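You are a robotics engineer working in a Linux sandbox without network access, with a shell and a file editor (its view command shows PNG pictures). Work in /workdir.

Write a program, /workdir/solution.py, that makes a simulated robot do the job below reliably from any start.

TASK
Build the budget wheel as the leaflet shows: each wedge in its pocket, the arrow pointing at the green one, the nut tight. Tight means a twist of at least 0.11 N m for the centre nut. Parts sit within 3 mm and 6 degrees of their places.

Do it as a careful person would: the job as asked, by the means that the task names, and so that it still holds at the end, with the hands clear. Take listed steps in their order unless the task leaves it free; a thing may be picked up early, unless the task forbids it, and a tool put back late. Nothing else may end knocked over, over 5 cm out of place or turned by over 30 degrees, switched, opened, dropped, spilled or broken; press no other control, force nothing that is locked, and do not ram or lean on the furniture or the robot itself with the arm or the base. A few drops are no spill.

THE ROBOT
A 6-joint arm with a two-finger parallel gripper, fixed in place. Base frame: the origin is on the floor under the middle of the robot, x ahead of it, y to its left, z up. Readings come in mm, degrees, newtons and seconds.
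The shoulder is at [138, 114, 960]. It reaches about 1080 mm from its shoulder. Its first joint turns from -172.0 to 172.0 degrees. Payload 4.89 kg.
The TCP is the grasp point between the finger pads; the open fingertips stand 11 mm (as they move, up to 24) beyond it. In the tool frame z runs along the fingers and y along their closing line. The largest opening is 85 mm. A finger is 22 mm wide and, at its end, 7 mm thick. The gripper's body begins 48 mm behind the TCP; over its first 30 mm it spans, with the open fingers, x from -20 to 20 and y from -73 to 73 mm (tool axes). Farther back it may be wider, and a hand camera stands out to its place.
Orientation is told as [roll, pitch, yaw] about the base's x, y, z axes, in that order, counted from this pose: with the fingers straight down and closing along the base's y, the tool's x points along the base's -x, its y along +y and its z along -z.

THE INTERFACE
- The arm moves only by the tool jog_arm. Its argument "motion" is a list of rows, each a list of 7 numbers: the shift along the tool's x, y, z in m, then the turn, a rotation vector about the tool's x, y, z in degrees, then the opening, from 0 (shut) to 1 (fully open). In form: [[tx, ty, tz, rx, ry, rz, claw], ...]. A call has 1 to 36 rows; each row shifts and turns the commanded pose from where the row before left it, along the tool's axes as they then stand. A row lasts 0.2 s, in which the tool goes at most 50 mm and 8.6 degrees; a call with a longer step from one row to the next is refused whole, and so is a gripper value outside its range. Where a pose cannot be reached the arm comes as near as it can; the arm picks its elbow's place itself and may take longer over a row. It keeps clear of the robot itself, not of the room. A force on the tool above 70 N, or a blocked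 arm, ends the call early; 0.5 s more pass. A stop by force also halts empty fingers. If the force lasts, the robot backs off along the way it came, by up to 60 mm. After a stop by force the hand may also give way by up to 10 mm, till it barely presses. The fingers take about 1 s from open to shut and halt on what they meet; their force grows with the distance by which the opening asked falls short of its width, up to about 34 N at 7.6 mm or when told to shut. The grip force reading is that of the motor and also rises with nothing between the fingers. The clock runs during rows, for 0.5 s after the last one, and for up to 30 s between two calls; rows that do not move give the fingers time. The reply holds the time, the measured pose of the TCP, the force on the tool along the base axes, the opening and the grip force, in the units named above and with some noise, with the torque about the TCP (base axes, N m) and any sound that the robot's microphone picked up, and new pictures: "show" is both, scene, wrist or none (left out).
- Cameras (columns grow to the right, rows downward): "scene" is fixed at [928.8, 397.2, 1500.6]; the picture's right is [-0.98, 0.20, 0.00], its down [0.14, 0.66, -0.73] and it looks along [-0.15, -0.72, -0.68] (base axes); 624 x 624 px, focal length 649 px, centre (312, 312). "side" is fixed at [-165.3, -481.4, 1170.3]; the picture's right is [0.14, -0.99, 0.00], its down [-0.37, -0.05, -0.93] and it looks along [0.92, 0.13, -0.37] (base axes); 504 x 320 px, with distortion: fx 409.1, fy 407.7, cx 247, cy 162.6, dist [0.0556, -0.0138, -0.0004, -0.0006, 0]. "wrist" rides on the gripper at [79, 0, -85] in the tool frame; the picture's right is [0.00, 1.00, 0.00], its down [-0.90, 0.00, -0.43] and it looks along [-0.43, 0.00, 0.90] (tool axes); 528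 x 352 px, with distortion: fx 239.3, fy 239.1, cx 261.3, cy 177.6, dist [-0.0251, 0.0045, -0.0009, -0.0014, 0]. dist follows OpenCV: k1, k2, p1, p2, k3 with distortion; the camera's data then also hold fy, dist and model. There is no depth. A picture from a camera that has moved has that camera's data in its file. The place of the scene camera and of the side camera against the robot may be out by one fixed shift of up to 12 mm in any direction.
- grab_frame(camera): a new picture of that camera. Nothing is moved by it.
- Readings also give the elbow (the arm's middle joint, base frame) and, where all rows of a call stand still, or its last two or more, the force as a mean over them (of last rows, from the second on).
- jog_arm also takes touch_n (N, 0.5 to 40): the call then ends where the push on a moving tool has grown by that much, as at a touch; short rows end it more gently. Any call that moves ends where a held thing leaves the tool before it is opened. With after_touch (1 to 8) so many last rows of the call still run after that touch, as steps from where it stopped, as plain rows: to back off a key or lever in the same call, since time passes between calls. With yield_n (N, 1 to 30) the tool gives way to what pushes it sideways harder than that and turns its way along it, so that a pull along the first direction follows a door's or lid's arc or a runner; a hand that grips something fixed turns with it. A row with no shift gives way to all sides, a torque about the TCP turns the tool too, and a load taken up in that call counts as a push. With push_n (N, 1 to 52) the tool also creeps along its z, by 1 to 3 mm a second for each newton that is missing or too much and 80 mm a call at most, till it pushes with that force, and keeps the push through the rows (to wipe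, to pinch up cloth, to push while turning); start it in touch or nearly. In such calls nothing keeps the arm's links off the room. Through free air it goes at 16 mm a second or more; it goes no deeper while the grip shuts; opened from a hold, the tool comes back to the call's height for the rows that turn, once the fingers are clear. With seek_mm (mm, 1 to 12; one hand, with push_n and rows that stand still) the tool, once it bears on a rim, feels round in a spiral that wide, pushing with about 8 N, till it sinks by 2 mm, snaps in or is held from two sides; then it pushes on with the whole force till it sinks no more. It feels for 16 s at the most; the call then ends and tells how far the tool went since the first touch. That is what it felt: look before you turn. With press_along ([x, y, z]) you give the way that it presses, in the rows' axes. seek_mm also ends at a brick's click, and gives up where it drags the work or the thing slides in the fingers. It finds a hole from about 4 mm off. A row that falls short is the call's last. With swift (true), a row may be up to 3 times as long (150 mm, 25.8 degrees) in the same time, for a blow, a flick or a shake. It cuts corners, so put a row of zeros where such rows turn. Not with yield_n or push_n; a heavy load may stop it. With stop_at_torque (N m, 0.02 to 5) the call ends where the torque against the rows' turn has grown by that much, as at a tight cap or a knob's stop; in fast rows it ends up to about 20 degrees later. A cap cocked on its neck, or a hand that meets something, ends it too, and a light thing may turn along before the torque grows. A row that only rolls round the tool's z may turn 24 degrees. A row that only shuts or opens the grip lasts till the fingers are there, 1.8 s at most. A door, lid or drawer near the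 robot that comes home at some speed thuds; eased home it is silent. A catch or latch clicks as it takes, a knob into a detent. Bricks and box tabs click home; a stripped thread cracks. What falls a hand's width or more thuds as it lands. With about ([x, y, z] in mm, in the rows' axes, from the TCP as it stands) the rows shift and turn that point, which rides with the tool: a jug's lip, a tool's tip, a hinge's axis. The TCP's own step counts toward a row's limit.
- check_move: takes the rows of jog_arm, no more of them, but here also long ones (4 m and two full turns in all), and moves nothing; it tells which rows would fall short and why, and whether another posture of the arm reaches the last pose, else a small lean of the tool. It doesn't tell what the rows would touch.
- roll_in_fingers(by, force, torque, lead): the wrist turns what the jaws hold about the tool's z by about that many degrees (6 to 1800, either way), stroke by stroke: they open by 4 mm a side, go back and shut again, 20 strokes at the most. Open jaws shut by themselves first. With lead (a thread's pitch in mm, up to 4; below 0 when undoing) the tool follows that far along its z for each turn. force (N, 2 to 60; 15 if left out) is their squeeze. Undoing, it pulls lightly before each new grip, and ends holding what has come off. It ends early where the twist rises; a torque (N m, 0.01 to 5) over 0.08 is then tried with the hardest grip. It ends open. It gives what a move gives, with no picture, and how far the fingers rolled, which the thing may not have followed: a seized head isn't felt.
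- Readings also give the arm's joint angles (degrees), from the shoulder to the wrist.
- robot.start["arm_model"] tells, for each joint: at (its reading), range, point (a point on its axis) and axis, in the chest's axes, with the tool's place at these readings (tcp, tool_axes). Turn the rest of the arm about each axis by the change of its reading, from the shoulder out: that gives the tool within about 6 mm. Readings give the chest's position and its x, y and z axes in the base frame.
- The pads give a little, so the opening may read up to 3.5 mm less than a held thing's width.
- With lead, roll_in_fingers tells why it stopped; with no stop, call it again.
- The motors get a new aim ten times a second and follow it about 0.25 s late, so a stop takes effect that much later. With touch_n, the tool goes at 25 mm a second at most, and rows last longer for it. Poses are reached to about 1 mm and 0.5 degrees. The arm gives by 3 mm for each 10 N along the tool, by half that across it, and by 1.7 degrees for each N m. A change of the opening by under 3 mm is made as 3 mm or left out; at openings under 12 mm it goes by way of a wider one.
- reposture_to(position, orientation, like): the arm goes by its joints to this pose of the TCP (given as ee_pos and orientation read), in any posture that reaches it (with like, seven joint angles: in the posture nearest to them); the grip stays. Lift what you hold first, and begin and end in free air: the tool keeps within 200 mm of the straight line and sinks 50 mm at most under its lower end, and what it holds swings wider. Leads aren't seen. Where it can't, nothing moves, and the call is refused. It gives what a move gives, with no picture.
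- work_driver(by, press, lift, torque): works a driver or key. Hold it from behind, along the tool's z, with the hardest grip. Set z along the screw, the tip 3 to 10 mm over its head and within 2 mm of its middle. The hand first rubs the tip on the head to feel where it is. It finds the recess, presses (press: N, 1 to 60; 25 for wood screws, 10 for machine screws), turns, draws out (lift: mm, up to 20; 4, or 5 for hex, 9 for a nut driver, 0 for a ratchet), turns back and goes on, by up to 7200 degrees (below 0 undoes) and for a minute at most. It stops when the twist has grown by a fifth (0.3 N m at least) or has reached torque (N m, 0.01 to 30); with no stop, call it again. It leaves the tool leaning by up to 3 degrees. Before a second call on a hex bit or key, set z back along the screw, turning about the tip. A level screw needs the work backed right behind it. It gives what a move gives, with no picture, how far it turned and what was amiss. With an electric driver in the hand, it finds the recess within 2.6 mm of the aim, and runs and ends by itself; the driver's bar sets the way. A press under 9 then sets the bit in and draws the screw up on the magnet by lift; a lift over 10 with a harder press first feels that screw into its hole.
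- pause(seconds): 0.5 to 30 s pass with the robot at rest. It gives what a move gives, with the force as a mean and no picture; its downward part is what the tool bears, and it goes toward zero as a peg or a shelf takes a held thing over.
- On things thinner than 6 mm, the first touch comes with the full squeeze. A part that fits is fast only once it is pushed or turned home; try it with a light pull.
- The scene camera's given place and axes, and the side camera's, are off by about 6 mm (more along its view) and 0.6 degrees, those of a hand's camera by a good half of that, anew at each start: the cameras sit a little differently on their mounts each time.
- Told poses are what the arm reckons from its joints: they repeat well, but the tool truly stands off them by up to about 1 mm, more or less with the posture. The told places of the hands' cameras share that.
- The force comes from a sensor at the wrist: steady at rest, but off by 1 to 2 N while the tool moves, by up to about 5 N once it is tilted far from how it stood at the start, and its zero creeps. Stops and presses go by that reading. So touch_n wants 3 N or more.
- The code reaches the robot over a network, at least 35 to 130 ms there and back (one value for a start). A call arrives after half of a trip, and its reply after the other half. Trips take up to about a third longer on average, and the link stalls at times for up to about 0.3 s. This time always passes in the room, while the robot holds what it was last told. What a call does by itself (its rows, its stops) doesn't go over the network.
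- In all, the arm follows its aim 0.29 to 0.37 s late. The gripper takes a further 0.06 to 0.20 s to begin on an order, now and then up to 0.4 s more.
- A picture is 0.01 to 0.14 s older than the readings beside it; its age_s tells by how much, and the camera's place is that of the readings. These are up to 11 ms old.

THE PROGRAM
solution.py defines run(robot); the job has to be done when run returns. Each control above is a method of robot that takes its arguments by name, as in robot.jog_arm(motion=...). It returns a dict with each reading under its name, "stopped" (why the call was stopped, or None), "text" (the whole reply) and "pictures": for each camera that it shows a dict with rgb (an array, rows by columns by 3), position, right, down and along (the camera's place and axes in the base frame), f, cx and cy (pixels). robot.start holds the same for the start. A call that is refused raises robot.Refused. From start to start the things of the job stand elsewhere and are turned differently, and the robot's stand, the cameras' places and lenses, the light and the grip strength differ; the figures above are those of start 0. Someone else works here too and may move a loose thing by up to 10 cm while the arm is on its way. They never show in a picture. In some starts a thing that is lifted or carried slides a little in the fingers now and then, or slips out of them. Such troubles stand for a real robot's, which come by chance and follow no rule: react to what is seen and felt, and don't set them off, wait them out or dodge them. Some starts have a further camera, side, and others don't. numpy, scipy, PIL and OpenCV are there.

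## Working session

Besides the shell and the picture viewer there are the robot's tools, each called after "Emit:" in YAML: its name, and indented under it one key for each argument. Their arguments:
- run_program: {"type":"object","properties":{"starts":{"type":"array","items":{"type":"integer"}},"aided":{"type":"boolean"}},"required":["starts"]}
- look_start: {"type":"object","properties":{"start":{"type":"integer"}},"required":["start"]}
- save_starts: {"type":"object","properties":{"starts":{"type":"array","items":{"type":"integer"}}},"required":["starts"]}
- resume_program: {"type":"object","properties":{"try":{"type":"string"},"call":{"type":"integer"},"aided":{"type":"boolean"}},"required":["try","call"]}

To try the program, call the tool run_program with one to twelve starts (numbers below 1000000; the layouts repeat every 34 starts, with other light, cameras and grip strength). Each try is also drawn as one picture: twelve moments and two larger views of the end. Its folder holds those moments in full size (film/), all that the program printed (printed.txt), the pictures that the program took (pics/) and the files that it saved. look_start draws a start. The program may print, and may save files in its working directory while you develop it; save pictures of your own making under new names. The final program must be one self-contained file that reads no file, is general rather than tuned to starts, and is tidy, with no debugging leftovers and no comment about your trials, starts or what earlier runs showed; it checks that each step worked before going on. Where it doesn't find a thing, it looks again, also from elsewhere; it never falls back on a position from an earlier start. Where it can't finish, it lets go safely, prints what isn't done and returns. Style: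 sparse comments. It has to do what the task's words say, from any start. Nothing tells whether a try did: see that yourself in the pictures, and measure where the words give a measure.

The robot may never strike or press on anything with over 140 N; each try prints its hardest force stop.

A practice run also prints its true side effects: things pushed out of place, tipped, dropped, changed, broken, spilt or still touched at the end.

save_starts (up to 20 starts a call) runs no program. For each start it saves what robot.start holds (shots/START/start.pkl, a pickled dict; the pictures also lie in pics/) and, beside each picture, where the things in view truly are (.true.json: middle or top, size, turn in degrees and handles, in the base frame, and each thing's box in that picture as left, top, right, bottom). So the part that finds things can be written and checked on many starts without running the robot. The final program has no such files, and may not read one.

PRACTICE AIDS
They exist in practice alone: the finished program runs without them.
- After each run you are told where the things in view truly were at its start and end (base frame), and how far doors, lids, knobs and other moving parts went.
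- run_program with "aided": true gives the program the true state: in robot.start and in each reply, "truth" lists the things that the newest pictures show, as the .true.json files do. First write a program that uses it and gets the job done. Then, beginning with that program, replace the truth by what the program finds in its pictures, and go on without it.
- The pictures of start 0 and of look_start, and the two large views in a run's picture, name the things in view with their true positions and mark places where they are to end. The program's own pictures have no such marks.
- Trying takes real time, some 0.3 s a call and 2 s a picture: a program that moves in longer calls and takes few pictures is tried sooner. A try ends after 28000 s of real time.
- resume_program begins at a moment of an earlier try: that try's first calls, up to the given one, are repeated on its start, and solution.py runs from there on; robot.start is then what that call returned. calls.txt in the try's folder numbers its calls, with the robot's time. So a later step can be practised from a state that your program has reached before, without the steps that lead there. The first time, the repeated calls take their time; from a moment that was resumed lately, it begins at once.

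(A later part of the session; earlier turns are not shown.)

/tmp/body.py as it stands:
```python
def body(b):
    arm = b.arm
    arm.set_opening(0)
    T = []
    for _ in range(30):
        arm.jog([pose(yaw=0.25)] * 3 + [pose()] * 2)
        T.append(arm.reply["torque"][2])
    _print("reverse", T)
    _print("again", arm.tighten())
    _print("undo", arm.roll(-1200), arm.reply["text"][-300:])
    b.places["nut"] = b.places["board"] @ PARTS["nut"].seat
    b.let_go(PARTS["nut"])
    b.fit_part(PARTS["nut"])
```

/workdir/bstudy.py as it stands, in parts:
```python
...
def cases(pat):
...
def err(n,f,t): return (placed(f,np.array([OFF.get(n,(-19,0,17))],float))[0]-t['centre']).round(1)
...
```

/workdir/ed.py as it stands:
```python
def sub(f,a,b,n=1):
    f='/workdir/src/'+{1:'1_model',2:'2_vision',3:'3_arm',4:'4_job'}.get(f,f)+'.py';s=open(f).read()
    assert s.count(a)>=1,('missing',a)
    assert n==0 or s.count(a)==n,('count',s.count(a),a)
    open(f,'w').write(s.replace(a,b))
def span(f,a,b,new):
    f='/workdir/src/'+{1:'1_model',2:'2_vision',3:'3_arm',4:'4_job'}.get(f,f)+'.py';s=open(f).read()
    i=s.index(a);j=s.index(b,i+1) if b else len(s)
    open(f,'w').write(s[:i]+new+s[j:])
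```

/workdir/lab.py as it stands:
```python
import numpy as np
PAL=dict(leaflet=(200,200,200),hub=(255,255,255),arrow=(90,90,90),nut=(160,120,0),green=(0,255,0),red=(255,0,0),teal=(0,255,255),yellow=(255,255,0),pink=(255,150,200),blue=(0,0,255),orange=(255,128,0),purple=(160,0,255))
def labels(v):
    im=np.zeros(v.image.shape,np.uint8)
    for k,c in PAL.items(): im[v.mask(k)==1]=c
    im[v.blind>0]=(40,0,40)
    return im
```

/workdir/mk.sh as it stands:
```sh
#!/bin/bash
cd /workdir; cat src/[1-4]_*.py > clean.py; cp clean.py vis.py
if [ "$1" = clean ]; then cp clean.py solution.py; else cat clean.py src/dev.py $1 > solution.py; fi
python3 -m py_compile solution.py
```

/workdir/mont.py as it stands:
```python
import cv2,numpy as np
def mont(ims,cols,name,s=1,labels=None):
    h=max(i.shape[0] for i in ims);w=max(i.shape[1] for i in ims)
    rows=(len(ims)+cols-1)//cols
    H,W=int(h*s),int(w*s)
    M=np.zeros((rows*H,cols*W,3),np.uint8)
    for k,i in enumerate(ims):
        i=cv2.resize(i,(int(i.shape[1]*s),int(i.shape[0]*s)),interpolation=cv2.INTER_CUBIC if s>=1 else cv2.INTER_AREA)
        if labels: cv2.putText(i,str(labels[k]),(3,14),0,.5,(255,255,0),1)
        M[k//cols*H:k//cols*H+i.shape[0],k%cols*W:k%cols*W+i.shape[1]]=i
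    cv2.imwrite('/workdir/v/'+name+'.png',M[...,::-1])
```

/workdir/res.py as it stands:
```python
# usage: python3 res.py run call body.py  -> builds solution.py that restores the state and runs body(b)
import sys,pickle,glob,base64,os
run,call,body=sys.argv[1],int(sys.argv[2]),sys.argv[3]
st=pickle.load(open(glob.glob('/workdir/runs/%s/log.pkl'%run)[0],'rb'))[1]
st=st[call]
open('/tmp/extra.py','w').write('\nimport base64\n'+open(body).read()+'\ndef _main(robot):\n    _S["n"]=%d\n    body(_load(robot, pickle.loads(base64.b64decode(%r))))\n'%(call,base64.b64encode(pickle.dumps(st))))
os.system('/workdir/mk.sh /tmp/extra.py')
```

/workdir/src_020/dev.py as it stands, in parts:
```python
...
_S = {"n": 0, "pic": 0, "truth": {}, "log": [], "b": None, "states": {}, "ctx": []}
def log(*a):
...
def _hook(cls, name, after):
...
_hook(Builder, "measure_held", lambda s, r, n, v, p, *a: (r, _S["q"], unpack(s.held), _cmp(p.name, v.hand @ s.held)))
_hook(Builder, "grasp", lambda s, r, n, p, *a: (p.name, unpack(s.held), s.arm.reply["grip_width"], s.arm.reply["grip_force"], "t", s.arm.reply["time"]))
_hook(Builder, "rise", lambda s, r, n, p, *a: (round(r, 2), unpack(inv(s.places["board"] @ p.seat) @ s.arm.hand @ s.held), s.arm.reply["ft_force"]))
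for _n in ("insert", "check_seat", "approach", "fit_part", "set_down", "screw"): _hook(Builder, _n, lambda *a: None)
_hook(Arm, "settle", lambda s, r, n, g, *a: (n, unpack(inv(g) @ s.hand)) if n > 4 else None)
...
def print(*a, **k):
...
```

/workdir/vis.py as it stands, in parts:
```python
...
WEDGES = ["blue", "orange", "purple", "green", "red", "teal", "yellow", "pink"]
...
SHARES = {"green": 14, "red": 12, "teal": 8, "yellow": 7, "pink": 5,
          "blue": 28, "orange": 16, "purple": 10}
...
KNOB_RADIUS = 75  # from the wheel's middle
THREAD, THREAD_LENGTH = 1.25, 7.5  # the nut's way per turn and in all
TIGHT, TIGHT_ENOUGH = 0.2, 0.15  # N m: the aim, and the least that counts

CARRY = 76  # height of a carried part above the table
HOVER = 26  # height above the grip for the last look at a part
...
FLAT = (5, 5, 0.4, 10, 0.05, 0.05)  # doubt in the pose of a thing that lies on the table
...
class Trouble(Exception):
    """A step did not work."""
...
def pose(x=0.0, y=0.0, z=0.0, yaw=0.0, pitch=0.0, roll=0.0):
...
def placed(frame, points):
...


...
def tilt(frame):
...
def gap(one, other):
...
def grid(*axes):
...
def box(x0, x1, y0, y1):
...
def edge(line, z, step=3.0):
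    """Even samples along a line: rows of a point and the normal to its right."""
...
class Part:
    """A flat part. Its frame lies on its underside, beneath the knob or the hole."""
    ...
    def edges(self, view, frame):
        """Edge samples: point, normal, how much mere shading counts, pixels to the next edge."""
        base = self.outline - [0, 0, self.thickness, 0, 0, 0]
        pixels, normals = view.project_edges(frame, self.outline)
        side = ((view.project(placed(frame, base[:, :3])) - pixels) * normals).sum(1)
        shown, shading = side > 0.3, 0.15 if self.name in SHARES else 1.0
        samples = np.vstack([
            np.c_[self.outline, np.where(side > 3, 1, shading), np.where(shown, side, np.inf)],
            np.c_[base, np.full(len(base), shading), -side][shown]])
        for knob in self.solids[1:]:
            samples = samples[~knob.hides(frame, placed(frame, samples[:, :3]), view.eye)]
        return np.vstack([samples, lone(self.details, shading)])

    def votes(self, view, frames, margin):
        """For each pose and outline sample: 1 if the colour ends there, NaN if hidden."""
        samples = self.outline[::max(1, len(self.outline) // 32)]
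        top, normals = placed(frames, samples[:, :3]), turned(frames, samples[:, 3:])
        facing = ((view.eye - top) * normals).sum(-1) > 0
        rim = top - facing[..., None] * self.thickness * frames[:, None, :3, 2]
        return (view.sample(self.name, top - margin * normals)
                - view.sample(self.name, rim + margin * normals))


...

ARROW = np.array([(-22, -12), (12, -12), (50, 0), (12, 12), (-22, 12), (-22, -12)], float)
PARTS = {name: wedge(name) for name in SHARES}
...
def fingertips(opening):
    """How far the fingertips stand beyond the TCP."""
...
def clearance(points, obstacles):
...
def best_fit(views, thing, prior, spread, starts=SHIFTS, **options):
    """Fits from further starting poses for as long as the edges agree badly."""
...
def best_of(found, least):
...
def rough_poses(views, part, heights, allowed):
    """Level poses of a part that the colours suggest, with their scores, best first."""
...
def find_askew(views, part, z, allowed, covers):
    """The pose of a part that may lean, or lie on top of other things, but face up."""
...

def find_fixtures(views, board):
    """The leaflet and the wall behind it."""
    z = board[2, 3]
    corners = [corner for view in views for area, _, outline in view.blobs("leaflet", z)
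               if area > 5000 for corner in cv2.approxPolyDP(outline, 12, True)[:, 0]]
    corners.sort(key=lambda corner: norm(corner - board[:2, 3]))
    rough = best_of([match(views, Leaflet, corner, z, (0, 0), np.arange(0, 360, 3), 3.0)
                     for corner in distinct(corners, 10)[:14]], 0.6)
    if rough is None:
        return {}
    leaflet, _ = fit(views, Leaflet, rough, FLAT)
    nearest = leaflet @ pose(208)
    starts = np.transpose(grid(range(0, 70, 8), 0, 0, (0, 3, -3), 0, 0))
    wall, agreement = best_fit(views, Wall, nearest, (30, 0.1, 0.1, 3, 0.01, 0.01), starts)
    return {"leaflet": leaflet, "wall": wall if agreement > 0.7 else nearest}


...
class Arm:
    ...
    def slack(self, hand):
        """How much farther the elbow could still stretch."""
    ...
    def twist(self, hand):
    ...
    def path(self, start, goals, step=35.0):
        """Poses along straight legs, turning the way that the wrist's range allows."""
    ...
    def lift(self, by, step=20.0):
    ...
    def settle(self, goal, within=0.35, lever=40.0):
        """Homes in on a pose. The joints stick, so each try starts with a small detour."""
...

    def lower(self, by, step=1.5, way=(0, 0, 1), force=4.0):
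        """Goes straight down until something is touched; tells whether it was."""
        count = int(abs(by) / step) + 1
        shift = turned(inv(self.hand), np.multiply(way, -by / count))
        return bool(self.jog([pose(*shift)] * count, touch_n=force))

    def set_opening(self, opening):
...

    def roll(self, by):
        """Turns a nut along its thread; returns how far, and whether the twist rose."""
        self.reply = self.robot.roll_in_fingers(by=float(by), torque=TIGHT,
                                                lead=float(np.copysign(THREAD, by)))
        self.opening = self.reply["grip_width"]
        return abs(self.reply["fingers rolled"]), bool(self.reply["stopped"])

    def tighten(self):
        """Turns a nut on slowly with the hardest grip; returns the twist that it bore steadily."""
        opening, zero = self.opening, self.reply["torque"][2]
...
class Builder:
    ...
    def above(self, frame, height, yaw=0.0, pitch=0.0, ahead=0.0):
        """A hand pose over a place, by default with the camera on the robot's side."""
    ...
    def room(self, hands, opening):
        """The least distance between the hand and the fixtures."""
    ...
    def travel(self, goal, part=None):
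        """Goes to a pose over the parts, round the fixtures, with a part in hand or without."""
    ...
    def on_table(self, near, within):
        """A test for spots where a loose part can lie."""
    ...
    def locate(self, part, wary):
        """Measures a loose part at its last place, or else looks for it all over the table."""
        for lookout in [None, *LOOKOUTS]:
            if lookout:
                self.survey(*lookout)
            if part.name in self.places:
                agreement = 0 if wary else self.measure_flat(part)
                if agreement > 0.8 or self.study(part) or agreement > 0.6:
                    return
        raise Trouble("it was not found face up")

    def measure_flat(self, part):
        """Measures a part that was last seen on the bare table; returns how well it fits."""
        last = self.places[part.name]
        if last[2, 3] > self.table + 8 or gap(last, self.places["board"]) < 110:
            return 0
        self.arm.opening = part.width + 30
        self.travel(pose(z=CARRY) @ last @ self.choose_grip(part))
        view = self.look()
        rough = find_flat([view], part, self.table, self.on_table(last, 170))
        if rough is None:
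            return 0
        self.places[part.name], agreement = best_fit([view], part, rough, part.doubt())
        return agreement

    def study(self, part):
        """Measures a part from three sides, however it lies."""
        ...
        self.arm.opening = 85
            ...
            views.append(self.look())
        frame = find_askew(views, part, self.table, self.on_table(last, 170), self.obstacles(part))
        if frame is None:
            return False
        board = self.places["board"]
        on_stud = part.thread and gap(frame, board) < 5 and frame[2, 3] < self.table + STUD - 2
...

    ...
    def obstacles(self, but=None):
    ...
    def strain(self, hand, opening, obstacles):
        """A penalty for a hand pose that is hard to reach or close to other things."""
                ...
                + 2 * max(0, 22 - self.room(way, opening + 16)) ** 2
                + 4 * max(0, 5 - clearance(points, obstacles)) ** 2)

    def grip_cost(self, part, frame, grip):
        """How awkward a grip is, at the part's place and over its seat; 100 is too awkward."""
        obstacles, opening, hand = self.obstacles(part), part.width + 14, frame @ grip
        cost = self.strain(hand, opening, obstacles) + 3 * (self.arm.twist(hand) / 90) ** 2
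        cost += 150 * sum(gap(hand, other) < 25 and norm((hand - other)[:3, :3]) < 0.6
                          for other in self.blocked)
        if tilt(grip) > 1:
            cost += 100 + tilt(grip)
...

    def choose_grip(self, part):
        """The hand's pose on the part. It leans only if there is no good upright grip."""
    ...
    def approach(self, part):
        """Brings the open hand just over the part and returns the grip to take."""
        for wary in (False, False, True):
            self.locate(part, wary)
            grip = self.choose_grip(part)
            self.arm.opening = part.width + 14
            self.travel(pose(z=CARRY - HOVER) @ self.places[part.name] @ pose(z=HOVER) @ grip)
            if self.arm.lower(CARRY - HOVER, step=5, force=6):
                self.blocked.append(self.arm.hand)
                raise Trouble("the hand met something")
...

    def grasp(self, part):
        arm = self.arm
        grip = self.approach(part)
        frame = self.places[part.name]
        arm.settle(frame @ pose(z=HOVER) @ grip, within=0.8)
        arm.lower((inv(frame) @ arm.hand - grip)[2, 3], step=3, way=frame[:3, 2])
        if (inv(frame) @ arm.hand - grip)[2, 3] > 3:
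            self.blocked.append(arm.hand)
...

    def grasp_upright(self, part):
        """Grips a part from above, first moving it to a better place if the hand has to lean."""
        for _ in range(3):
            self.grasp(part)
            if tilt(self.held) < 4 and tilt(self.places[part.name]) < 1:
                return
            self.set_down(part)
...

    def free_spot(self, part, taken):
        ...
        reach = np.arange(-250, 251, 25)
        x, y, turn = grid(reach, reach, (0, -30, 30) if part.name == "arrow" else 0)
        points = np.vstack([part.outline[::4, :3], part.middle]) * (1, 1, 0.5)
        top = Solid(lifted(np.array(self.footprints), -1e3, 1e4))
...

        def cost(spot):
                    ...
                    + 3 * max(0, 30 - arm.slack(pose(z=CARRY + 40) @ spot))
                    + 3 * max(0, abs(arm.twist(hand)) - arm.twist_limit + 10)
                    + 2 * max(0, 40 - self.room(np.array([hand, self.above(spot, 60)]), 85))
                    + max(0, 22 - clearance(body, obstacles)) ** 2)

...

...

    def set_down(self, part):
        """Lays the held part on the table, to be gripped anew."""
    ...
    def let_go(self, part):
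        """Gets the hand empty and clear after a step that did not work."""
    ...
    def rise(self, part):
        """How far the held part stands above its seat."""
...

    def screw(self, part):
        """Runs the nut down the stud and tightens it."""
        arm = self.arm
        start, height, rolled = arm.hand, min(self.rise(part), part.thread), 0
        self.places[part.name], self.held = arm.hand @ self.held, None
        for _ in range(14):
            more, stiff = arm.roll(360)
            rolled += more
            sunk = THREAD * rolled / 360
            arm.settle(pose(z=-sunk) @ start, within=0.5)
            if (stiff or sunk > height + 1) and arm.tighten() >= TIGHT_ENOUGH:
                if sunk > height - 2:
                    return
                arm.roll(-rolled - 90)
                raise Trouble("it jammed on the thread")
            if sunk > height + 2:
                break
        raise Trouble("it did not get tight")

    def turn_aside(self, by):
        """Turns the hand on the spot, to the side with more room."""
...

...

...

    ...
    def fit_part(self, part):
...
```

```bash
cd /workdir && grep -v '!!' runs/024_start60331/out.txt | cut -c1-250
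```

```text
[312 p0] start board -135.0 nut 126.0
[313 p0] 0.06 ['fingers rolled: 1.0', 'strokes: 2', 'stopped: the twist at the wrist rose to the torque asked for'] [669.2, -320.2, 818.6] [0.6, 0.9, -44.4]
[314 p1] roll board -135.0 nut 120.0
[315 p1] 0.08 ['fingers rolled: 0.0', 'strokes: 2', 'stopped: the twist at the wrist rose to the torque asked for'] [669.1, -320.2, 818.6] [0.5, 0.9, -44.5]
[316 p2] roll board -135.0 nut 119.0
[317 p2] 0.11 ['fingers rolled: 0.0', 'strokes: 2', 'stopped: the twist at the wrist rose to the torque asked for'] [669.1, -320.2, 818.6] [0.5, 0.9, -44.9]
[318 p3] roll board -135.0 nut 118.0
[319 p3] 0.13 ['fingers rolled: 0.0', 'strokes: 2', 'stopped: the twist at the wrist rose to the torque asked for'] [669.1, -320.3, 818.7] [0.6, 0.9, -45.3]
[320 p4] roll board -135.0 nut 118.0
[321 p4] 0.15 ['fingers rolled: 0.0', 'strokes: 2', 'stopped: the twist at the wrist rose to the torque asked for'] [669.0, -320.3, 818.7] [0.5, 0.9, -48.1]
[322 p5] roll board -135.0 nut 116.0
[323 p5] 0.15 ['fingers rolled: 0.0', 'strokes: 2', 'stopped: the twist at the wrist rose to the torque asked for'] [669.0, -320.3, 818.7] [0.4, 0.9, -49.4]
[324 p6] roll board -135.0 nut 114.0
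[325 p6] 0.17 ['fingers rolled: 0.0', 'strokes: 2', 'stopped: the twist at the wrist rose to the torque asked for'] [668.9, -320.3, 818.6] [0.4, 0.9, -49.7]
[326 p7] roll board -135.0 nut 114.0
[327 p7] 0.2 ['fingers rolled: 0.0', 'strokes: 2', 'stopped: the twist at the wrist rose to the torque asked for'] [669.0, -320.4, 818.6] [0.5, 0.9, -49.6]
[328 p8] roll board -134.0 nut 115.0
[329 p8] 0.25 ['fingers rolled: 0.0', 'strokes: 2', 'stopped: the twist at the wrist rose to the torque asked for'] [669.1, -320.6, 818.6] [0.4, 0.9, -51.5]
[330 p9] roll board -134.0 nut 113.0
[331 p9] 0.3 ['fingers rolled: 0.0', 'strokes: 2', 'stopped: the twist at the wrist rose to the torque asked for'] [669.1, -320.6, 818.6] [0.3, 0.9, -54.8]
[332 p10] roll board -135.0 nut 110.0
[333 p10] 0.4 ['fingers rolled: 0.0', 'strokes: 2', 'stopped: the twist at the wrist rose to the torque asked for'] [669.3, -320.6, 818.2] [0.3, 0.8, -60.3]
[334 p11] roll board -140.0 nut 105.0
[335 p11] 0.6 ['chest axes: [[1.0, 0.0, 0.0], [0.0, 1.0, 0.0], [0.0, 0.0, 1.0]]', 'fingers rolled: 40.0', 'strokes: 1'] [669.1, -320.7, 818.1] [-0.3, 0.5, -99.9]
[336 p12] roll board -168.0 nut 71.0
[336 p12] END 763.4
```

```bash
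cd /workdir && grep -h "NOTE skipped" runs/01[4-9]*/out.txt | cut -c1-250; grep -h -o "study [a-z]* [TF].*tilt [0-9]*" runs/0*/out.txt | awk '{print $2, $3, $NF}' | sort | uniq -c | sort -k4 -n | awk '$4>0'; cat bstudy.py; cat ov.py
```

```text
[356 p103] NOTE skipped teal {'name': 'teal wedge', 'centre': [689.0, -566.0, 752.0], 'size': [80.0, 45.0, 34.0], 'yaw': 108.0, 'tilt': 90, 'foot_top_z': [721.0, 784.0]}
[202 p64] NOTE skipped purple {'name': 'purple wedge', 'centre': [558.0, -232.0, 781.0], 'size': [80.0, 56.0, 34.0], 'yaw': -5.0, 'tilt': 88, 'foot_top_z': [741.0, 821.0]}
[272 p91] NOTE skipped green {'name': 'green wedge', 'centre': [527.0, -283.0, 805.0], 'size': [80.0, 79.0, 34.0], 'yaw': 55.0, 'tilt': 53, 'foot_top_z': [761.0, 848.0]}
[352 p121] NOTE skipped red {'name': 'red wedge', 'centre': [571.0, -99.0, 751.0], 'size': [80.0, 68.0, 34.0], 'yaw': -115.0, 'tilt': 136, 'foot_top_z': [707.0, 796.0]}
[426 p146] NOTE skipped teal {'name': 'teal wedge', 'centre': [550.0, -420.0, 767.0], 'size': [80.0, 45.0, 34.0], 'yaw': 93.0, 'tilt': 120, 'foot_top_z': [719.0, 815.0]}
[468 p163] NOTE skipped yellow {'name': 'yellow wedge', 'centre': [419.0, 115.0, 17.0], 'size': [80.0, 39.0, 34.0], 'yaw': -81.0, 'tilt': 0, 'foot_top_z': [0.0, 34.0]}
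[552 p198] NOTE skipped pink {'name': 'pink wedge', 'centre': [421.0, -413.0, 747.0], 'size': [80.0, 27.0, 34.0], 'yaw': 97.0, 'tilt': 90, 'foot_top_z': [728.0, 767.0]}
[716 p243] NOTE skipped hub {'name': 'hub disc', 'centre': [664.0, -253.0, 745.0], 'size': [56.0, 56.0, 10.0], 'yaw': -33.0, 'tilt': 0, 'foot_top_z': [740.0, 750.0]}
[812 p261] NOTE skipped arrow {'name': 'pointer arrow', 'centre': [472.0, -537.0, 745.0], 'size': [72.0, 24.0, 10.0], 'yaw': -124.0, 'tilt': 0, 'foot_top_z': [740.0, 750.0]}
[960 p298] NOTE skipped nut {'name': 'centre nut', 'centre': [364.0, -450.0, 811.0], 'size': [30.0, 30.0, 16.0], 'yaw': -32.0, 'tilt': 7, 'foot_top_z': [801.0, 822.0]}
      1 green True 2
      1 nut True 6
      1 nut True 7
      1 orange True 7
      1 red True 10
      1 yellow True 11
      1 blue True 14
      1 yellow True 14
      1 arrow True 15
      1 purple True 24
      1 orange True 26
      1 orange True 32
      3 green True 53
      2 purple False 88
      1 pink False 90
      2 teal False 90
      5 pink True 90
      2 teal True 120
      3 red True 136
from bench import *
import time
def cases(pat):
  for name,L in runs(pat.split(',')):
    ids=[i for i,(st,r) in enumerate(L) if st['ctx'] and st['ctx'][-1].startswith('study')]
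    last=None
    for k in range(0,len(ids)-2,3):
        i=ids[k]; n=L[i][0]['ctx'][-1].split(':')[1]
        t=[t for j in ids[k:k+3] for t in L[j][1]['truth'] if t['name']==__import__('ov')._N.get(n,n+' wedge')]
        if not t or (n,t[0]['centre'])==last: continue
        last=(n,t[0]['centre'])
        yield name,i,n,builder(L,i),[V(L,j) for j in ids[k:k+3]],t[0]
OFF={"hub": (0, 0, 5), "arrow": (14, 0, 5), "nut": (0, 0, 8)}
def err(n,f,t): return (placed(f,np.array([OFF.get(n,(-19,0,17))],float))[0]-t['centre']).round(1)
if __name__=='__main__':
  for name,i,n,b,views,t in cases(sys.argv[1]):
    part=PARTS[n]; covers=b.obstacles(part); out=[]
    R=rough_poses(views, part, b.table + np.arange(0, 60, 13), b.on_table(b.places[n],170))[:5]
    for lean in (0.05,15):
        fitted=[]
        for score,rough in R:
            frame, agreement = free_fit(views, part, rough, part.doubt((6, 6, 8, 10, lean, lean)), rough @ pose(*part.middle), covers=covers)
            fitted.append((likeness(views, part, frame, 2)[0], agreement, frame))
        l,a,f=max(fitted,key=lambda x:x[0]+2*x[1])
        out.append('l%.2f a%.2f %s t%.0f'%(l,a,err(n,f,t),tilt(f)))
    print(name[-2:],i,n,'tilt',t['tilt'],'|',*out,flush=True)
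from vis import *
from mont import mont
from lab import labels
import pickle,glob
np.set_printoptions(precision=2,suppress=True,linewidth=200)
def load(n,s='*'): return pickle.load(open(glob.glob('/workdir/runs/%03d_start%s/log.pkl'%(n,s))[0],'rb'))[0]
def V(L,i): return View(L[i][1],'wrist',L[i][0]['mount'])
def over(v,items,s=4,crop=None,win=1.25):
    im=cv2.resize(v.image.clip(0,255).astype(np.uint8),None,fx=s,fy=s,interpolation=cv2.INTER_CUBIC)
    allu=[]
    for th,f in items:
        p=v.seek_edges(th,f,win);m=p.misses(f);U=v.project(placed(f,p.points));allu.append(U)
        for u,e,n in zip(U,m,p.normals):
            a=(u+.5)*s-.5
            cv2.circle(im,tuple(np.int32(a.round())),1,(0,255,0) if abs(e)<.4 else (255,0,0),-1)
            cv2.line(im,tuple(np.int32(a.round())),tuple(np.int32((a-n*e*s*4).round())),(255,255,255),1)
    if crop:
        c=v.project(placed(items[0][1],items[0][0].middle[None]))[0];x,y=np.int32((c-np.array(crop)/2).clip(0)*s)
        im=im[y:y+crop[1]*s,x:x+crop[0]*s]
    return im
_N = {"hub": "hub disc", "arrow": "pointer arrow", "nut": "centre nut", "board": "round budget board", "leaflet": "wheel leaflet"}
def true(r,name):
    for t in r['truth']:
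        if t['name']==_N.get(name,name+' wedge'):
            off = {"hub": pose(0, 0, -5), "arrow": pose(-14, 0, -5), "nut": pose(0, 0, -8), "board": pose(0, 0, -32), "leaflet": pose(yaw=90) @ pose(-96.5, -210, -133)}.get(name, pose(19, 0, -17))
            return pose(*t['centre'],t['yaw'])@off
```

```bash
cd /workdir && ./py - <<'EOF'
from PIL import Image
ims=[Image.open('runs/020_start7010/pics/%d_wrist.png'%k) for k in (283,285,287)]
W=Image.new('RGB',(3*520,440))
for i,m in enumerate(ims):
    W.paste(m.crop((130,40,390,260)).resize((520,440),Image.LANCZOS),(520*i,0))
W.save('v/a.png')
EOF
```

```text
(no output)
```

View /workdir/v/a.png

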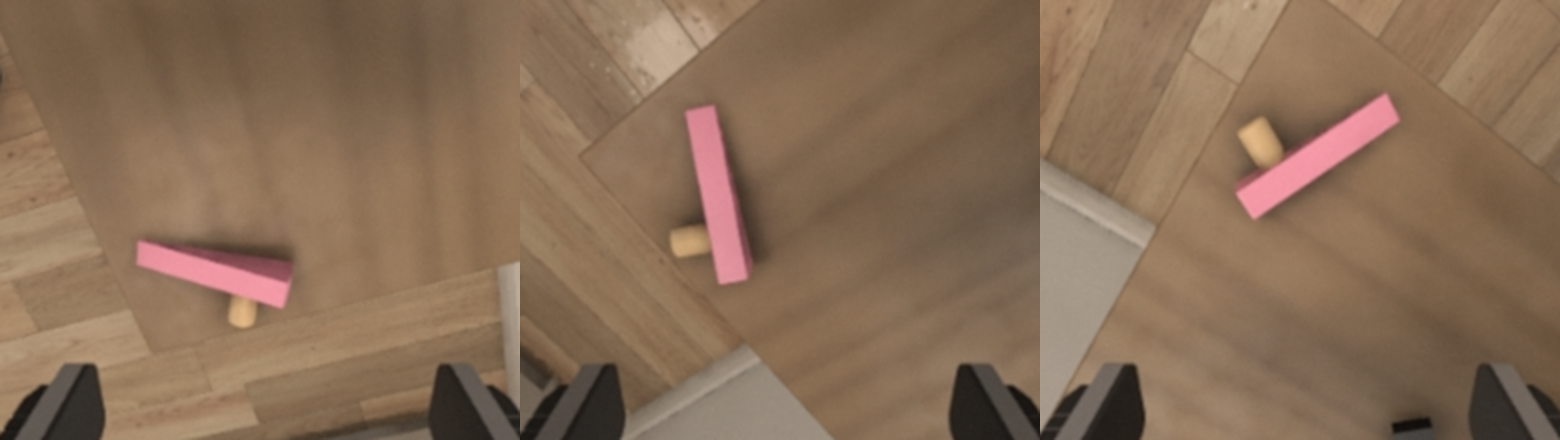

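```bash
cd /workdir && ./py - <<'EOF'
from ed import *
span(3,'    def roll(self, by):',None,'''    def roll(self, by):
        """Turns a nut along its thread; returns how far, and whether it bore the full twist."""
        self.reply = self.robot.roll_in_fingers(by=float(by), torque=TIGHT,
                                                lead=float(np.copysign(THREAD, by)))
        self.opening = self.reply["grip_width"]
        return abs(self.reply["fingers rolled"]), "twist" in (self.reply["stopped"] or "")


''')
sub(1,'TIGHT, TIGHT_ENOUGH = 0.2, 0.15  # N m: the aim, and the least that counts','TIGHT = 0.2  # N m; the 0.11 asked for and a margin for the sensor\'s noise')
span(4,'    def screw(self, part):','    def turn_aside','''    def screw(self, part):
        """Runs the nut down the stud until it has borne the full twist twice in a row."""
        arm = self.arm
        start, height, rolled, stops = arm.hand, min(self.rise(part), part.thread), 0, 0
        self.places[part.name], self.held = arm.hand @ self.held, None
        for _ in range(16):
            more, stiff = arm.roll(25 if stops else 360)
            rolled, stops = rolled + more, stops + 1 if stiff else 0
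            sunk = THREAD * rolled / 360
            arm.settle(pose(z=-sunk) @ start, within=0.5)
            if stops > 1 and more < 6:
                if sunk > height - 2:
                    return
                arm.roll(-rolled - 90)
                raise Trouble("it jammed on the thread")
            if sunk > height + 2 and not stiff:
                break
        raise Trouble("it did not get tight")

''')
EOF
cat > /tmp/b1.py <<'EOF'
def body(b):
    arm = b.arm
    log(b.robot.start["arm_model"], arm.span, arm.length, arm.neck, arm.sideways)
    arm.lift(100)
    for r in (380, 480, 600, 750, 900):
        for lean in (38, 50, 62):
            out = []
            for yaw in range(-150, 181, 30):
                spot = pose(yaw=-35) @ pose(r)
                goal = b.above(spot, 45, yaw, lean)
                step = inv(arm.hand) @ goal
                fr = arm.path(arm.hand, [goal])[::2]; fr = np.concatenate([fr, [goal]])
                rows = [[*arm.TO_TOOL * s[:3, 3] / 1000, *arm.TO_TOOL * Rotation.from_matrix(s[:3, :3]).as_rotvec(degrees=True), 0.3] for s in inv(fr[:-1]) @ fr[1:]]
                rep = b.robot._r.check_move(motion=np.array(rows).tolist())
                out.append((yaw, int(arm.slack(goal)), int(arm.twist(goal)), rep["text"][:160]))
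            log(r, lean)
            for o in out: log("   ", o)
EOF
./py res.py 021_start60331 311 /tmp/b1.py
```

```text
(no output)
```

Emit:
resume_program:
  try: "021_start60331"
  call: 311
  aided: true

```text
start 60331: the program ran to its end; ended at 790 s after 181 calls; force stops 0; side effects: none; picture: runs/025_start60331/film.png
truly, at the start (base frame, mm): round budget board middle [672.0, -318.0, 772.0], turned -135.0 degrees; blue wedge middle [643.0, -599.0, 757.0], turned -141.0 degrees; orange wedge middle [768.0, -147.0, 757.0], turned 32.0 degrees; purple wedge middle [458.0, -359.0, 757.0], turned -145.0 degrees; green wedge middle [456.0, -564.0, 757.0], turned -160.0 degrees; red wedge middle [973.0, 21.0, 757.0], turned 120.0 degrees; teal wedge middle [571.0, -504.0, 757.0], turned -139.0 degrees; yellow wedge middle [812.0, 6.0, 757.0], turned -32.0 degrees; pink wedge middle [339.0, -471.0, 757.0], turned 19.0 degrees; hub disc middle [932.0, -100.0, 745.0], turned -120.0 degrees; pointer arrow middle [525.0, -431.0, 745.0], turned 156.0 degrees; centre nut middle [787.0, -413.0, 748.0], turned 118.0 degrees
truly, at the end (base frame, mm): round budget board middle [669.0, -320.0, 772.0], turned -135.0 degrees; blue wedge middle [700.0, -274.0, 775.0], turned 56.0 degrees; orange wedge middle [629.0, -281.0, 775.0], turned 135.0 degrees; purple wedge middle [612.0, -321.0, 775.0], turned -178.0 degrees; green wedge middle [629.0, -360.0, 775.0], turned -135.0 degrees; red wedge middle [670.0, -376.0, 775.0], turned -88.0 degrees; teal wedge middle [703.0, -364.0, 775.0], turned -52.0 degrees; yellow wedge middle [720.0, -344.0, 775.0], turned -25.0 degrees; pink wedge middle [725.0, -323.0, 775.0], turned -3.0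 degrees; hub disc middle [669.0, -320.0, 777.0], turned -139.0 degrees; pointer arrow middle [659.0, -330.0, 787.0], turned -133.0 degrees; centre nut middle [669.0, -320.0, 800.0], turned 126.0 degrees; wheel leaflet middle [1035.0, -208.0, 873.0], turned -135.0 degrees
```

```bash
cd /workdir && head -8 runs/025_start60331/out.txt | cut -c1-1200; grep -c . runs/025_start60331/out.txt
```

```text
[311 p0] {'at': [-72.31, -14.42, 0.0, 110.2, 95.81, 90.0, -72.32], 'range': [[-170.0, 170.0], [-95.0, 112.0], [0.0, 0.0], [2.0, 164.0], [-66.0, 273.0], [-170.0, 170.0], [-175.0, 175.0]], 'point': [[60.0, 0.0, 0.0], [191.5, 41.9, 0.0], [191.5, 41.9, 0.0], [34.5, 103.0, 411.6], [153.0, -268.6, 372.1], [274.0, -230.0, 372.1], [304.4, -325.4, 272.2]], 'axis': [[0.0, 0.0, 1.0], [0.9527, 0.3038, 0.0], [0.0, 0.0, 0.0], [0.9527, 0.3038, 0.0], [-0.9527, -0.3038, 0.0], [-0.3038, 0.9527, -0.0006], [0.0001, -0.0005, -1.0]], 'slides': [False, False, False, False, False, False, False], 'tcp': [304.4, -325.4, 130.1], 'tool_axes': [[-1.0, 0.0, -0.0001], [0.0, 1.0, -0.0005], [0.0001, -0.0005, -1.0]]} 817.0117520156118 242.05074000000002 100.04873999999995 133.98335999999998
[312 p0] 380 38
[312 p0]     (-150, 774, -122, "would fall short: row 11, 12, 13 (row 11: the arm would meet the robot's body; short by 29.0 mm and 13.0 degrees; no clear posture reaches the last pose from he")
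[312 p0]     (-120, 727, -85, "would fall short: row 10, 11 (row 10: the arm would meet the robot's body; short by 11.0 mm and 4.0 degrees; another posture of the arm reaches the last pose)")
[312 p0]     (-90, 629, -61, 'every row is in reach')
[312 p0]     (-60, 540, -40, 'every row is in reach')
[312 p0]     (-30, 472, -19, 'every row is in reach')
[312 p0]     (0, 434, 0, 'every row is in reach')
197
```

```bash
cd /workdir && tail -n +2 runs/025_start60331/out.txt | grep -v "every row" | sed 's/^\[[0-9 p]*\]//; s/would fall short: //' | cut -c1-130
```

```text
 380 38
     (-150, 774, -122, "row 11, 12, 13 (row 11: the arm would meet the robot's body; short by 29.0 mm and 13.0 degrees; no clear p
     (-120, 727, -85, "row 10, 11 (row 10: the arm would meet the robot's body; short by 11.0 mm and 4.0 degrees; another posture 
     (180, 727, -180, "row 12, 13, 14, 15 (row 12: the arm would meet the robot's body; short by 20.0 mm and 10.0 degrees; another
 380 50
     (-150, 763, -102, "row 11, 12, 13 (row 11: the arm would meet the robot's body; short by 28.0 mm and 12.0 degrees; no clear p
     (-120, 744, -73, "row 10, 11 (row 10: the arm would meet the robot's body; short by 19.0 mm and 7.0 degrees; no clear posture
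     (180, 706, -179, "row 12, 13, 14, 15 (row 12: the arm would meet the robot's body; short by 27.0 mm and 14.0 degrees; no clea
 380 62
     (-150, 727, -72, "row 10, 11, 12, 13 (row 10: the arm would meet the robot's body; short by 4.0 mm and 2.0 degrees; no clear 
     (-120, 740, -64, "row 10, 11, 12 (row 10: the arm would meet the robot's body; short by 4.0 mm and 1.0 degrees; no clear post
     (150, 616, 116, "row 10 (row 10: the arm would meet the robot's body; short by 8.0 mm and 3.0 degrees; no clear posture reach
     (180, 661, -180, "row 11, 12, 13, 14, 15 (row 11: the arm would meet the robot's body; short by 12.0 mm and 6.0 degrees; no c
 480 38
     (180, 628, -180, 'row 14 (row 14: joint 6 at its end (1 is at the shoulder); short by 5.0 mm and 4.0 degrees; another posture
 480 50
     (-150, 661, -127, "row 12, 13 (row 12: the arm would meet the robot's body; short by 11.0 mm and 6.0 degrees; no clear postur
     (180, 629, -180, 'row 14, 15 (row 14: joint 6 at its end (1 is at the shoulder); short by 10.0 mm and 6.0 degrees; another po
 480 62
     (-150, 645, -120, "row 12, 13 (row 12: the arm would meet the robot's body; short by 27.0 mm and 15.0 degrees; no clear postu
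     (180, 604, -180, "row 13, 14, 15 (row 13: the arm would meet the robot's body; short by 18.0 mm and 12.0 degrees; another pos
 600 38
     (180, 506, -180, 'row 14 (row 14: joint 6 at its end (1 is at the shoulder); short by 3.0 mm and 4.0 degrees; another posture
 600 50
     (180, 515, -180, 'row 14 (row 14: joint 6 at its end (1 is at the shoulder); short by 4.0 mm and 5.0 degrees; another posture
 600 62
     (-150, 519, -132, "row 12, 13 (row 12: the arm would meet the robot's body; short by 12.0 mm and 9.0 degrees; no clear postur
     (180, 504, -180, "row 14, 15 (row 14: the arm would meet the robot's body; short by 19.0 mm and 16.0 degrees; another posture
 750 38
     (180, 353, -180, 'row 13, 14 (row 13: joint 6 at its end (1 is at the shoulder); short by 3.0 mm and 5.0 degrees; another pos
 750 50
     (180, 367, -180, 'row 14 (row 14: joint 6 at its end (1 is at the shoulder); short by 4.0 mm and 5.0 degrees; another posture
 750 62
     (0, -38, 0, 'row 4, 5 (row 4: joint 3 at its end (1 is at the shoulder); short by 9.0 mm and 3.0 degrees; no clear posture re
     (30, -29, 23, 'row 4, 5 (row 4: joint 3 at its end (1 is at the shoulder); short by 5.0 mm and 2.0 degrees; no clear posture 
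     (180, 363, -180, 'row 14 (row 14: joint 6 at its end (1 is at the shoulder); short by 5.0 mm and 6.0 degrees; another posture
 900 38
     (-30, -66, -25, 'row 4, 5 (row 4: joint 3 at its end (1 is at the shoulder); short by 62.0 mm and 14.0 degrees; no clear post
     (0, -97, 0, 'row 3, 4, 5 (row 3: joint 3 at its end (1 is at the shoulder); short by 13.0 mm and 2.0 degrees; no clear postur
     (30, -87, 25, 'row 3, 4, 5 (row 3: joint 3 at its end (1 is at the shoulder); short by 11.0 mm and 2.0 degrees; no clear post
     (60, -37, 52, 'row 4, 5 (row 4: joint 3 at its end (1 is at the shoulder); short by 25.0 mm and 6.0 degrees; no clear posture
     (180, 202, -180, 'row 13, 14 (row 13: joint 6 at its end (1 is at the shoulder); short by 4.0 mm and 5.0 degrees; another pos
 900 50
     (-60, -28, -50, 'row 5, 6, 7 (row 5: joint 3 at its end (1 is at the shoulder); short by 11.0 mm and 3.0 degrees; no clear po
     (-30, -110, -24, 'row 3, 4, 5 (row 3: joint 3 at its end (1 is at the shoulder); short by 8.0 mm and 2.0 degrees; no clear po
     (0, -146, 0, 'row 3, 4, 5 (row 3: joint 3 at its end (1 is at the shoulder); short by 38.0 mm and 7.0 degrees; no clear postu
     (30, -134, 24, 'row 3, 4, 5 (row 3: joint 3 at its end (1 is at the shoulder); short by 38.0 mm and 9.0 degrees; no clear pos
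     (60, -74, 50, 'row 4, 5, 6 (row 4: joint 3 at its end (1 is at the shoulder); short by 38.0 mm and 11.0 degrees; no clear pos
     (180, 218, -180, 'row 13, 14 (row 13: joint 6 at its end (1 is at the shoulder); short by 5.0 mm and 5.0 degrees; another pos
 900 62
     (-60, -60, -48, 'row 5, 6, 7 (row 5: joint 3 at its end (1 is at the shoulder); short by 30.0 mm and 11.0 degrees; no clear p
     (-30, -150, -24, 'row 3, 4, 5, 6 (row 3: joint 3 at its end (1 is at the shoulder); short by 13.0 mm and 4.0 degrees; no clea
     (0, -191, 0, 'row 3, 4, 5 (row 3: joint 3 at its end (1 is at the shoulder); short by 37.0 mm and 9.0 degrees; no clear postu
     (30, -178, 24, 'row 3, 4, 5 (row 3: joint 3 at its end (1 is at the shoulder); short by 37.0 mm and 10.0 degrees; no clear po
     (60, -111, 49, 'row 4, 5, 6 (row 4: joint 3 at its end (1 is at the shoulder); short by 45.0 mm and 14.0 degrees; no clear po
     (90, 7, 76, 'row 6 (row 6: joint 3 at its end (1 is at the shoulder); short by 28.0 mm and 11.0 degrees; another posture of t
     (180, 217, -180, 'row 14 (row 14: joint 6 at its end (1 is at the shoulder); short by 8.0 mm and 7.0 degrees; another posture
 END 765.5
```

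```bash
cd /workdir && ./py - <<'EOF'
from ed import *
sub(1,'base = self.outline - [0, 0, self.thickness, 0, 0, 0]','base = self.outline * (1, 1, 0, 1, 1, 1)')
sub(1,'rim = top - facing[..., None] * self.thickness * frames[:, None, :3, 2]','rim = top - facing[..., None] * samples[:, 2:3] * frames[:, None, :3, 2]')
sub(1,'''ARROW = np.array(''','''def tipped(name, angle):
    """A wedge's pose when it is tipped over one of its long edges, which lies along x."""
    side = np.copysign(1, angle)
    return pose(roll=angle) @ pose(y=-1.8 * side, yaw=1.8 * SHARES[name] * side) @ pose(KNOB_RADIUS)


def strip(part, side):
    """A wedge on its side as it looks from above: a strip that rises from its nose."""
    lie = tipped(part.name, 90 * side)
    x, _, z = placed(lie, part.outline[:, :3]).T
    ridge = sorted(zip(x[z > 0.1], z[z > 0.1]))
    outline = box(x.min(), x.max(), *sorted([0, -side * part.thickness]))
    look = Part(part.name, outline, part.thickness, part.width, part.tips, part.seat, part.entry)
    look.outline[:, 2] = np.interp(look.outline[:, 0], *zip(*ridge))
    knob = box(lie[0, 3] - 7, lie[0, 3] + 7, -16 * side, -34 * side)[1:]
    look.details = edge(knob[::-side], lie[2, 3], 1.5)
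    return look


ARROW = np.array(''')
sub(2,'''def find_fixtures(''','''def find_toppled(views, part, z, allowed, covers):
    """The pose of a wedge that lies on its side."""
    fitted = []
    for side in (-1, 1):
        look = strip(part, side)
        for score, rough in rough_poses(views, look, [z], allowed)[:2]:
            frame, agreement = best_fit(views, look, rough, FLAT, covers=covers)
            fitted.append((score + agreement, frame @ tipped(part.name, 90 * side)))
    return best_of(fitted, 1.45)


def find_fixtures(''')
EOF
./mk.sh; cat bench.py | head -30; cat > btop.py <<'EOF'
from bstudy import *
for name,i,n,b,views,t in cases(sys.argv[1]):
    if n not in SHARES: continue
    part=PARTS[n]; out=[]
    for side in (-1,1):
        look=strip(part,side)
        for score,rough in rough_poses(views,look,[b.table],b.on_table(b.places[n],170))[:2]:
            f,a=best_fit(views,look,rough,FLAT,covers=b.obstacles(part))
            out.append((score+a,'s%.2f a%.2f %s'%(score,a,err(n,f@tipped(n,90*side),t))))
    print(name[-12:],i,n,'tilt',t['tilt'],'|',*[o[1] for o in sorted(out)[::-1][:3]],flush=True)
EOF
./py btop.py '016*'
```

```text
import sys,vis
from ov import *
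import collections
def runs(pats):
    for p in pats:
        for f in sorted(glob.glob('/workdir/runs/%s/log.pkl'%p)): yield f.split('/')[-2],pickle.load(open(f,'rb'))[0]
def builder(L,i):
    class R: start=pickle.load(open('/workdir/shots/0/start.pkl','rb'))
    b=Builder(R); st=L[i][0]
    b.mount,b.table,b.places,b.held=st['mount'],st['table'],dict(st['places']),st['held']
    b.board.parts=dict(st['parts']); b.footprints=st.get('footprints',[]); b.arm.reply=L[i][1]; b.fixtures=st.get('fixtures') or ({'leaflet':b.places.pop('leaflet')} if 'leaflet' in b.places else {}); b.look=lambda *a: V(L,i)
    return b
Q=[0];_f=vis.best_fit
def fit2(*a,**k):
    r=_f(*a,**k);Q[0]=r[1];return r
vis.best_fit=fit2
if __name__=='__main__':
  if len(sys.argv)>2: exec(sys.argv[2])
  S=collections.defaultdict(list)
  for name,L in runs(sys.argv[1].split(',')):
    for i,(st,r) in enumerate(L):
        if not st['ctx'] or 'wrist' not in r['pictures']: continue
        c,_,n=st['ctx'][-1].partition(':'); k=n if n in('hub','arrow','nut','pink') else 'wedge'
        if c=='measure_part' and n in st['places'] and true(r,n) is not None:
            b=builder(L,i); ok=b.measure_part(PARTS[n]); e=unpack(inv(true(r,n))@b.places[n])
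            if PARTS[n].round: e[3]=0
            S['part',k].append(np.r_[e[:4],Q[0]])
            if not ok or norm(e[:2])>2: print(name,i,'part',n,ok,e[:4],round(Q[0],2))
        if c=='insert' and true(r,n) is not None:
            b=builder(L,i); v=V(L,i); ok=b.measure_held(v,PARTS[n]); e=unpack(inv(true(r,n))@v.hand@b.held); h=unpack(b.held)
016_start15 24 blue tilt 0 |
016_start15 37 orange tilt 32 | s0.34 a0.30 [-105.5  -60.7  -10. ] s0.30 a0.26 [-108.2  -51.3   -9.8] s0.31 a0.18 [-112.8  -45.1   -9.9]
016_start15 52 purple tilt 24 | s0.54 a0.43 [  3.   18.2 -14.9] s0.54 a0.43 [  3.   18.3 -14.9] s0.54 a0.41 [  2.2  -2.1 -14.7]
016_start15 77 red tilt 10 | s0.36 a0.26 [  6.6  -1.2 -28.1] s0.36 a0.23 [ 17.4  16.1 -28.3] s0.33 a0.26 [ 18.4 -10.5 -28.8]
016_start15 92 teal tilt 90 | s1.00 a0.85 [-0.4 -0.  -0.3] s0.98 a0.85 [-0.4 -0.  -0.3] s0.99 a0.67 [-19.8  -6.4  -0.4]
016_start15 109 yellow tilt 11 | s0.43 a0.48 [  7.5  12.3 -28.7] s0.41 a0.45 [  7.7  11.2 -28.9] s0.41 a0.43 [ -1.1  -8.5 -28.6]
016_start15 118 yellow tilt 14 | s0.38 a0.52 [  7.9  -4.  -28.7] s0.38 a0.51 [  7.9  -4.3 -28.8] s0.39 a0.49 [ -8.2 -17.2 -28.8]
016_start16 18 blue tilt 14 |
016_start16 33 orange tilt 26 | s0.37 a0.37 [-119.7  -85.1   -0.8] s0.32 a0.26 [-117.5  -65.6   -0.7] s0.23 a0.27 [-120.6  -90.9   -0.6]
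016_start16 58 green tilt 2 |
016_start16 110 pink tilt 0 | s0.40 a0.04 [  0.4 -16.1 -41.9] s0.40 a0.00 [ 16.9   7.9 -41.9] s0.39 a0.00 [ 19.9 -12.3 -41.9]
016_start17 38 orange tilt 7 |
016_start17 53 purple tilt 88 | s0.52 a0.44 [  6.7  -1.1 -25.9] s0.54 a0.39 [  5.1 -21.2 -25.9] s0.53 a0.39 [  6.8  -0.9 -25.9]
016_start17 70 green tilt 53 | s0.29 a0.30 [-16.    4.  -43.4] s0.25 a0.27 [  7.9   4.3 -43.1] s0.25 a0.27 [ -8.2  -7.1 -43.1]
016_start17 97 red tilt 136 | s0.44 a0.24 [-18.4  19.4   7.3] s0.44 a0.22 [-5.4  3.2  7.7] s0.40 a0.25 [-8.9 -0.1  7.9]
016_start17 129 teal tilt 120 | s0.51 a0.43 [ -4.5   3.6 -14.1] s0.53 a0.41 [-24.2   0.4 -14.1] s0.52 a0.40 [-24.3   1.  -14.2]
016_start17 152 yellow tilt 0 | s0.28 a0.36 [  21.5 -394.8  733.1] s0.25 a0.36 [  25.7 -397.2  733.1] s0.28 a0.25 [   6.6 -387.3  733.2]
016_start17 169 pink tilt 90 | s1.00 a0.92 [-0.  -0.2 -0.7] s0.99 a0.69 [-20.3  -2.5  -0.7] s0.67 a0.37 [-0.2  1.7 -0.7]
```

```bash
cd /workdir && ./py btop.py '015*,017*,018*,021*' | cut -c1-120; ./py - <<'EOF'
from ed import *
sub(4,'''        frame = find_askew(views, part, self.table, self.on_table(last, 170), self.obstacles(part))
        if frame is None:
            return False
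''','''        search = views, part, self.table, self.on_table(last, 170), self.obstacles(part)
        frame = find_toppled(*search) if part.name in WEDGES else None
        if frame is None:
            frame = find_askew(*search)
        if frame is None:
            return False
''')
sub(4,'''            self.locate(part, wary)
            grip = self.choose_grip(part)
''','''            self.locate(part, wary)
            if tilt(self.places[part.name]) > 80:
                self.stand_up(part)
                continue
            grip = self.choose_grip(part)
''')
sub(4,'''        if last[2, 3] > self.table + 8 or gap(last, self.places["board"]) < 110:''',
      '''        if last[2, 3] > self.table + 8 or tilt(last) > 20 or gap(last, self.places["board"]) < 110:''')
sub(4,'raise Trouble("it was not found face up")','raise Trouble("it was not found where it can be gripped")')
span(4,'    def grasp(self, part):','    def grasp_upright','''    def take(self, part, hand, up):
        """Comes down to a hand pose on a part and shuts the fingers."""
        arm = self.arm
        arm.settle(pose(*HOVER * up) @ hand, within=0.8)
        arm.lower((arm.hand - hand)[:3, 3] @ up, step=3, way=up)
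        if (arm.hand - hand)[:3, 3] @ up > 3:
            self.blocked.append(arm.hand)
            arm.lift(HOVER)
            raise Trouble("the fingers met something")
        if not -5 < arm.set_opening(0) - part.width < 3:
            raise Trouble("the grip missed")
        self.held = inv(arm.hand) @ self.places[part.name]
        self.held[1, 3] = 0

    def stand_up(self, part):
        """Takes a wedge that lies on its side by the knob and lets it tip onto its underside."""
        frame = self.places[part.name]
        side = np.sign(frame[2, 1])
        knob = inv(tipped(part.name, 90 * side))
        knob[:3, 3] = 0, 0, 29
        hands = (frame @ knob @ pose(roll=side * np.array([24, 12, 0, 24]))
                 @ pose(z=fingertips(part.width) - 4.5, yaw=side * np.array([90, 90, 90, -90])))
        opening = self.arm.opening = part.width + 14
        hand = min(hands, key=lambda hand: self.strain(hand, opening, self.obstacles(part)))
        self.travel(pose(z=CARRY) @ hand)
        self.take(part, hand, UP)
        # Its pose once it has tipped the rest of the way by itself.
        self.held = self.held @ inv(tipped(part.name, 26 * side)) @ tipped(part.name, 0 * side)
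        self.set_down(part)

''')
sub(4,'''            self.grasp(part)
            if tilt(self.held) < 4 and tilt(self.places[part.name]) < 1:
''','''            grip = self.approach(part)
            frame = self.places[part.name]
            self.take(part, frame @ grip, frame[:3, 2])
            if tilt(self.held) < 4 and tilt(frame) < 1:
''')
sub(3,'way=(0, 0, 1), force','way=UP, force')
sub(3,'np.multiply(way, -by / count)','-way * by / count')
sub(1,'''CARRY = 76 ''','''UP = np.array([0.0, 0.0, 1.0])
CARRY = 76 ''')
sub(4,'''                + 4 * max(0, 5 - clearance(points, obstacles)) ** 2)
''','''                + 4 * max(0, 5 - clearance(points, obstacles)) ** 2
                + 150 * sum(gap(hand, other) < 25 and norm((hand - other)[:3, :3]) < 0.6
                            for other in self.blocked))
''')
sub(4,'''        cost += 150 * sum(gap(hand, other) < 25 and norm((hand - other)[:3, :3]) < 0.6
                          for other in self.blocked)
''','')
span(4,'        x, y, turn = grid(reach, reach, (0, -30, 30)','        points = np.vstack([part.outline[::4','''        turns = (0, -30, 30) if part.name == "arrow" else 0
        x, y, turn = grid(reach, reach, (0, -90, 90) if tilt(self.held) > 35 else turns)
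''')
span(4,'''                    + 3 * max(0, abs(arm.twist(hand)) - arm.twist_limit + 10)''','''                    + max(0, 22 - clearance''','''                    + self.strain(hand, part.width + 9, obstacles)
                    + max(0, arm.slack(hand) - 450) * tilt(hand) / 100
                    + 2 * max(0, 40 - self.room(self.above(spot, 60), 85))
''')
s=open('src/dev.py').read().replace('_hook(Builder, "grasp",','_hook(Builder, "take",').replace('"set_down", "screw")','"set_down", "screw", "stand_up")')
open('src/dev.py','w').write(s)
EOF
cat > sab2.py <<'EOF'

_rng = np.random.default_rng()
def _topple(b, part):
    side = float(_rng.choice([-1, 1]))
    b.locate(part, False)
    frame = b.places[part.name]
    L = inv(tipped(part.name, 90 * side)); L[:3, 3] = 0, 0, 28
    grips = L @ pose(roll=side * 50) @ pose(z=fingertips(14) - 3, yaw=side * np.array([90.]))
    grip = grips[0]
    c = b.strain(frame @ grip, 28, b.obstacles(part)) + max(0, b.arm.slack(frame @ grip) - 560)
    if c > 20:
        side = -side
        L = inv(tipped(part.name, 90 * side)); L[:3, 3] = 0, 0, 28
        grip = L @ pose(roll=side * 50) @ pose(z=fingertips(14) - 3, yaw=side * 90.)
        if b.strain(frame @ grip, 28, b.obstacles(part)) + max(0, b.arm.slack(frame @ grip) - 560) > 20: return False
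    b.arm.opening = 28
    b.travel(pose(z=CARRY) @ frame @ grip)
    b.take(part, frame @ grip, UP)
    b.held = b.held @ inv(tipped(part.name, 77 * side)) @ tipped(part.name, 0 * side)
    b.set_down(part)
    b.places[part.name] = pose(z=40) @ b.places[part.name]
    b.look()
    log("NOTE toppled", side, _S["truth"][part.name + " wedge"])
    return True
def _fw(self):
    for name in ("pink", "yellow", "teal", "purple"):
        try: ok = _topple(self, PARTS[name])
        except Trouble as e:
            log("NOTE topple failed", e); self.let_go(PARTS[name]); ok = True
        if ok:
            self.fit_part(PARTS[name])
            log("NOTE done", name, _S["truth"][name + " wedge"])
    raise Trouble("end of test")
Builder.fit_wedges = _fw
EOF
./mk.sh sab2.py
```

```text
017_start23 43 red tilt 0 | s0.40 a0.38 [1.5 7.6 2.4] s0.40 a0.33 [7.1 2.4 2.1] s0.39 a0.31 [-17.4  15.4   2.4]
017_start27 17 blue tilt 0 |
017_start27 23 blue tilt 0 |
017_start28 57 yellow tilt 0 | s0.55 a0.51 [ 6.4 -0.8 -7.4] s0.57 a0.45 [-12.8   7.2  -7.8] s0.54 a0.44 [ 7.   2.1 -7.8]
018_start10 25 orange tilt 0 |
1_start60331 31 purple tilt 0 | s0.57 a0.46 [ 0.9 -1.6 -1.1] s0.57 a0.38 [-9.1 16.3 -0.8] s0.49 a0.40 [-5.2 -4.9 -1. ]
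21_start9023 33 orange tilt 0 | s0.25 a0.26 [-59.4 -34.2   8.5] s0.29 a0.22 [-76.5 -44.3   8.6] s0.25 a0.25 [-59.8 -34. 
```

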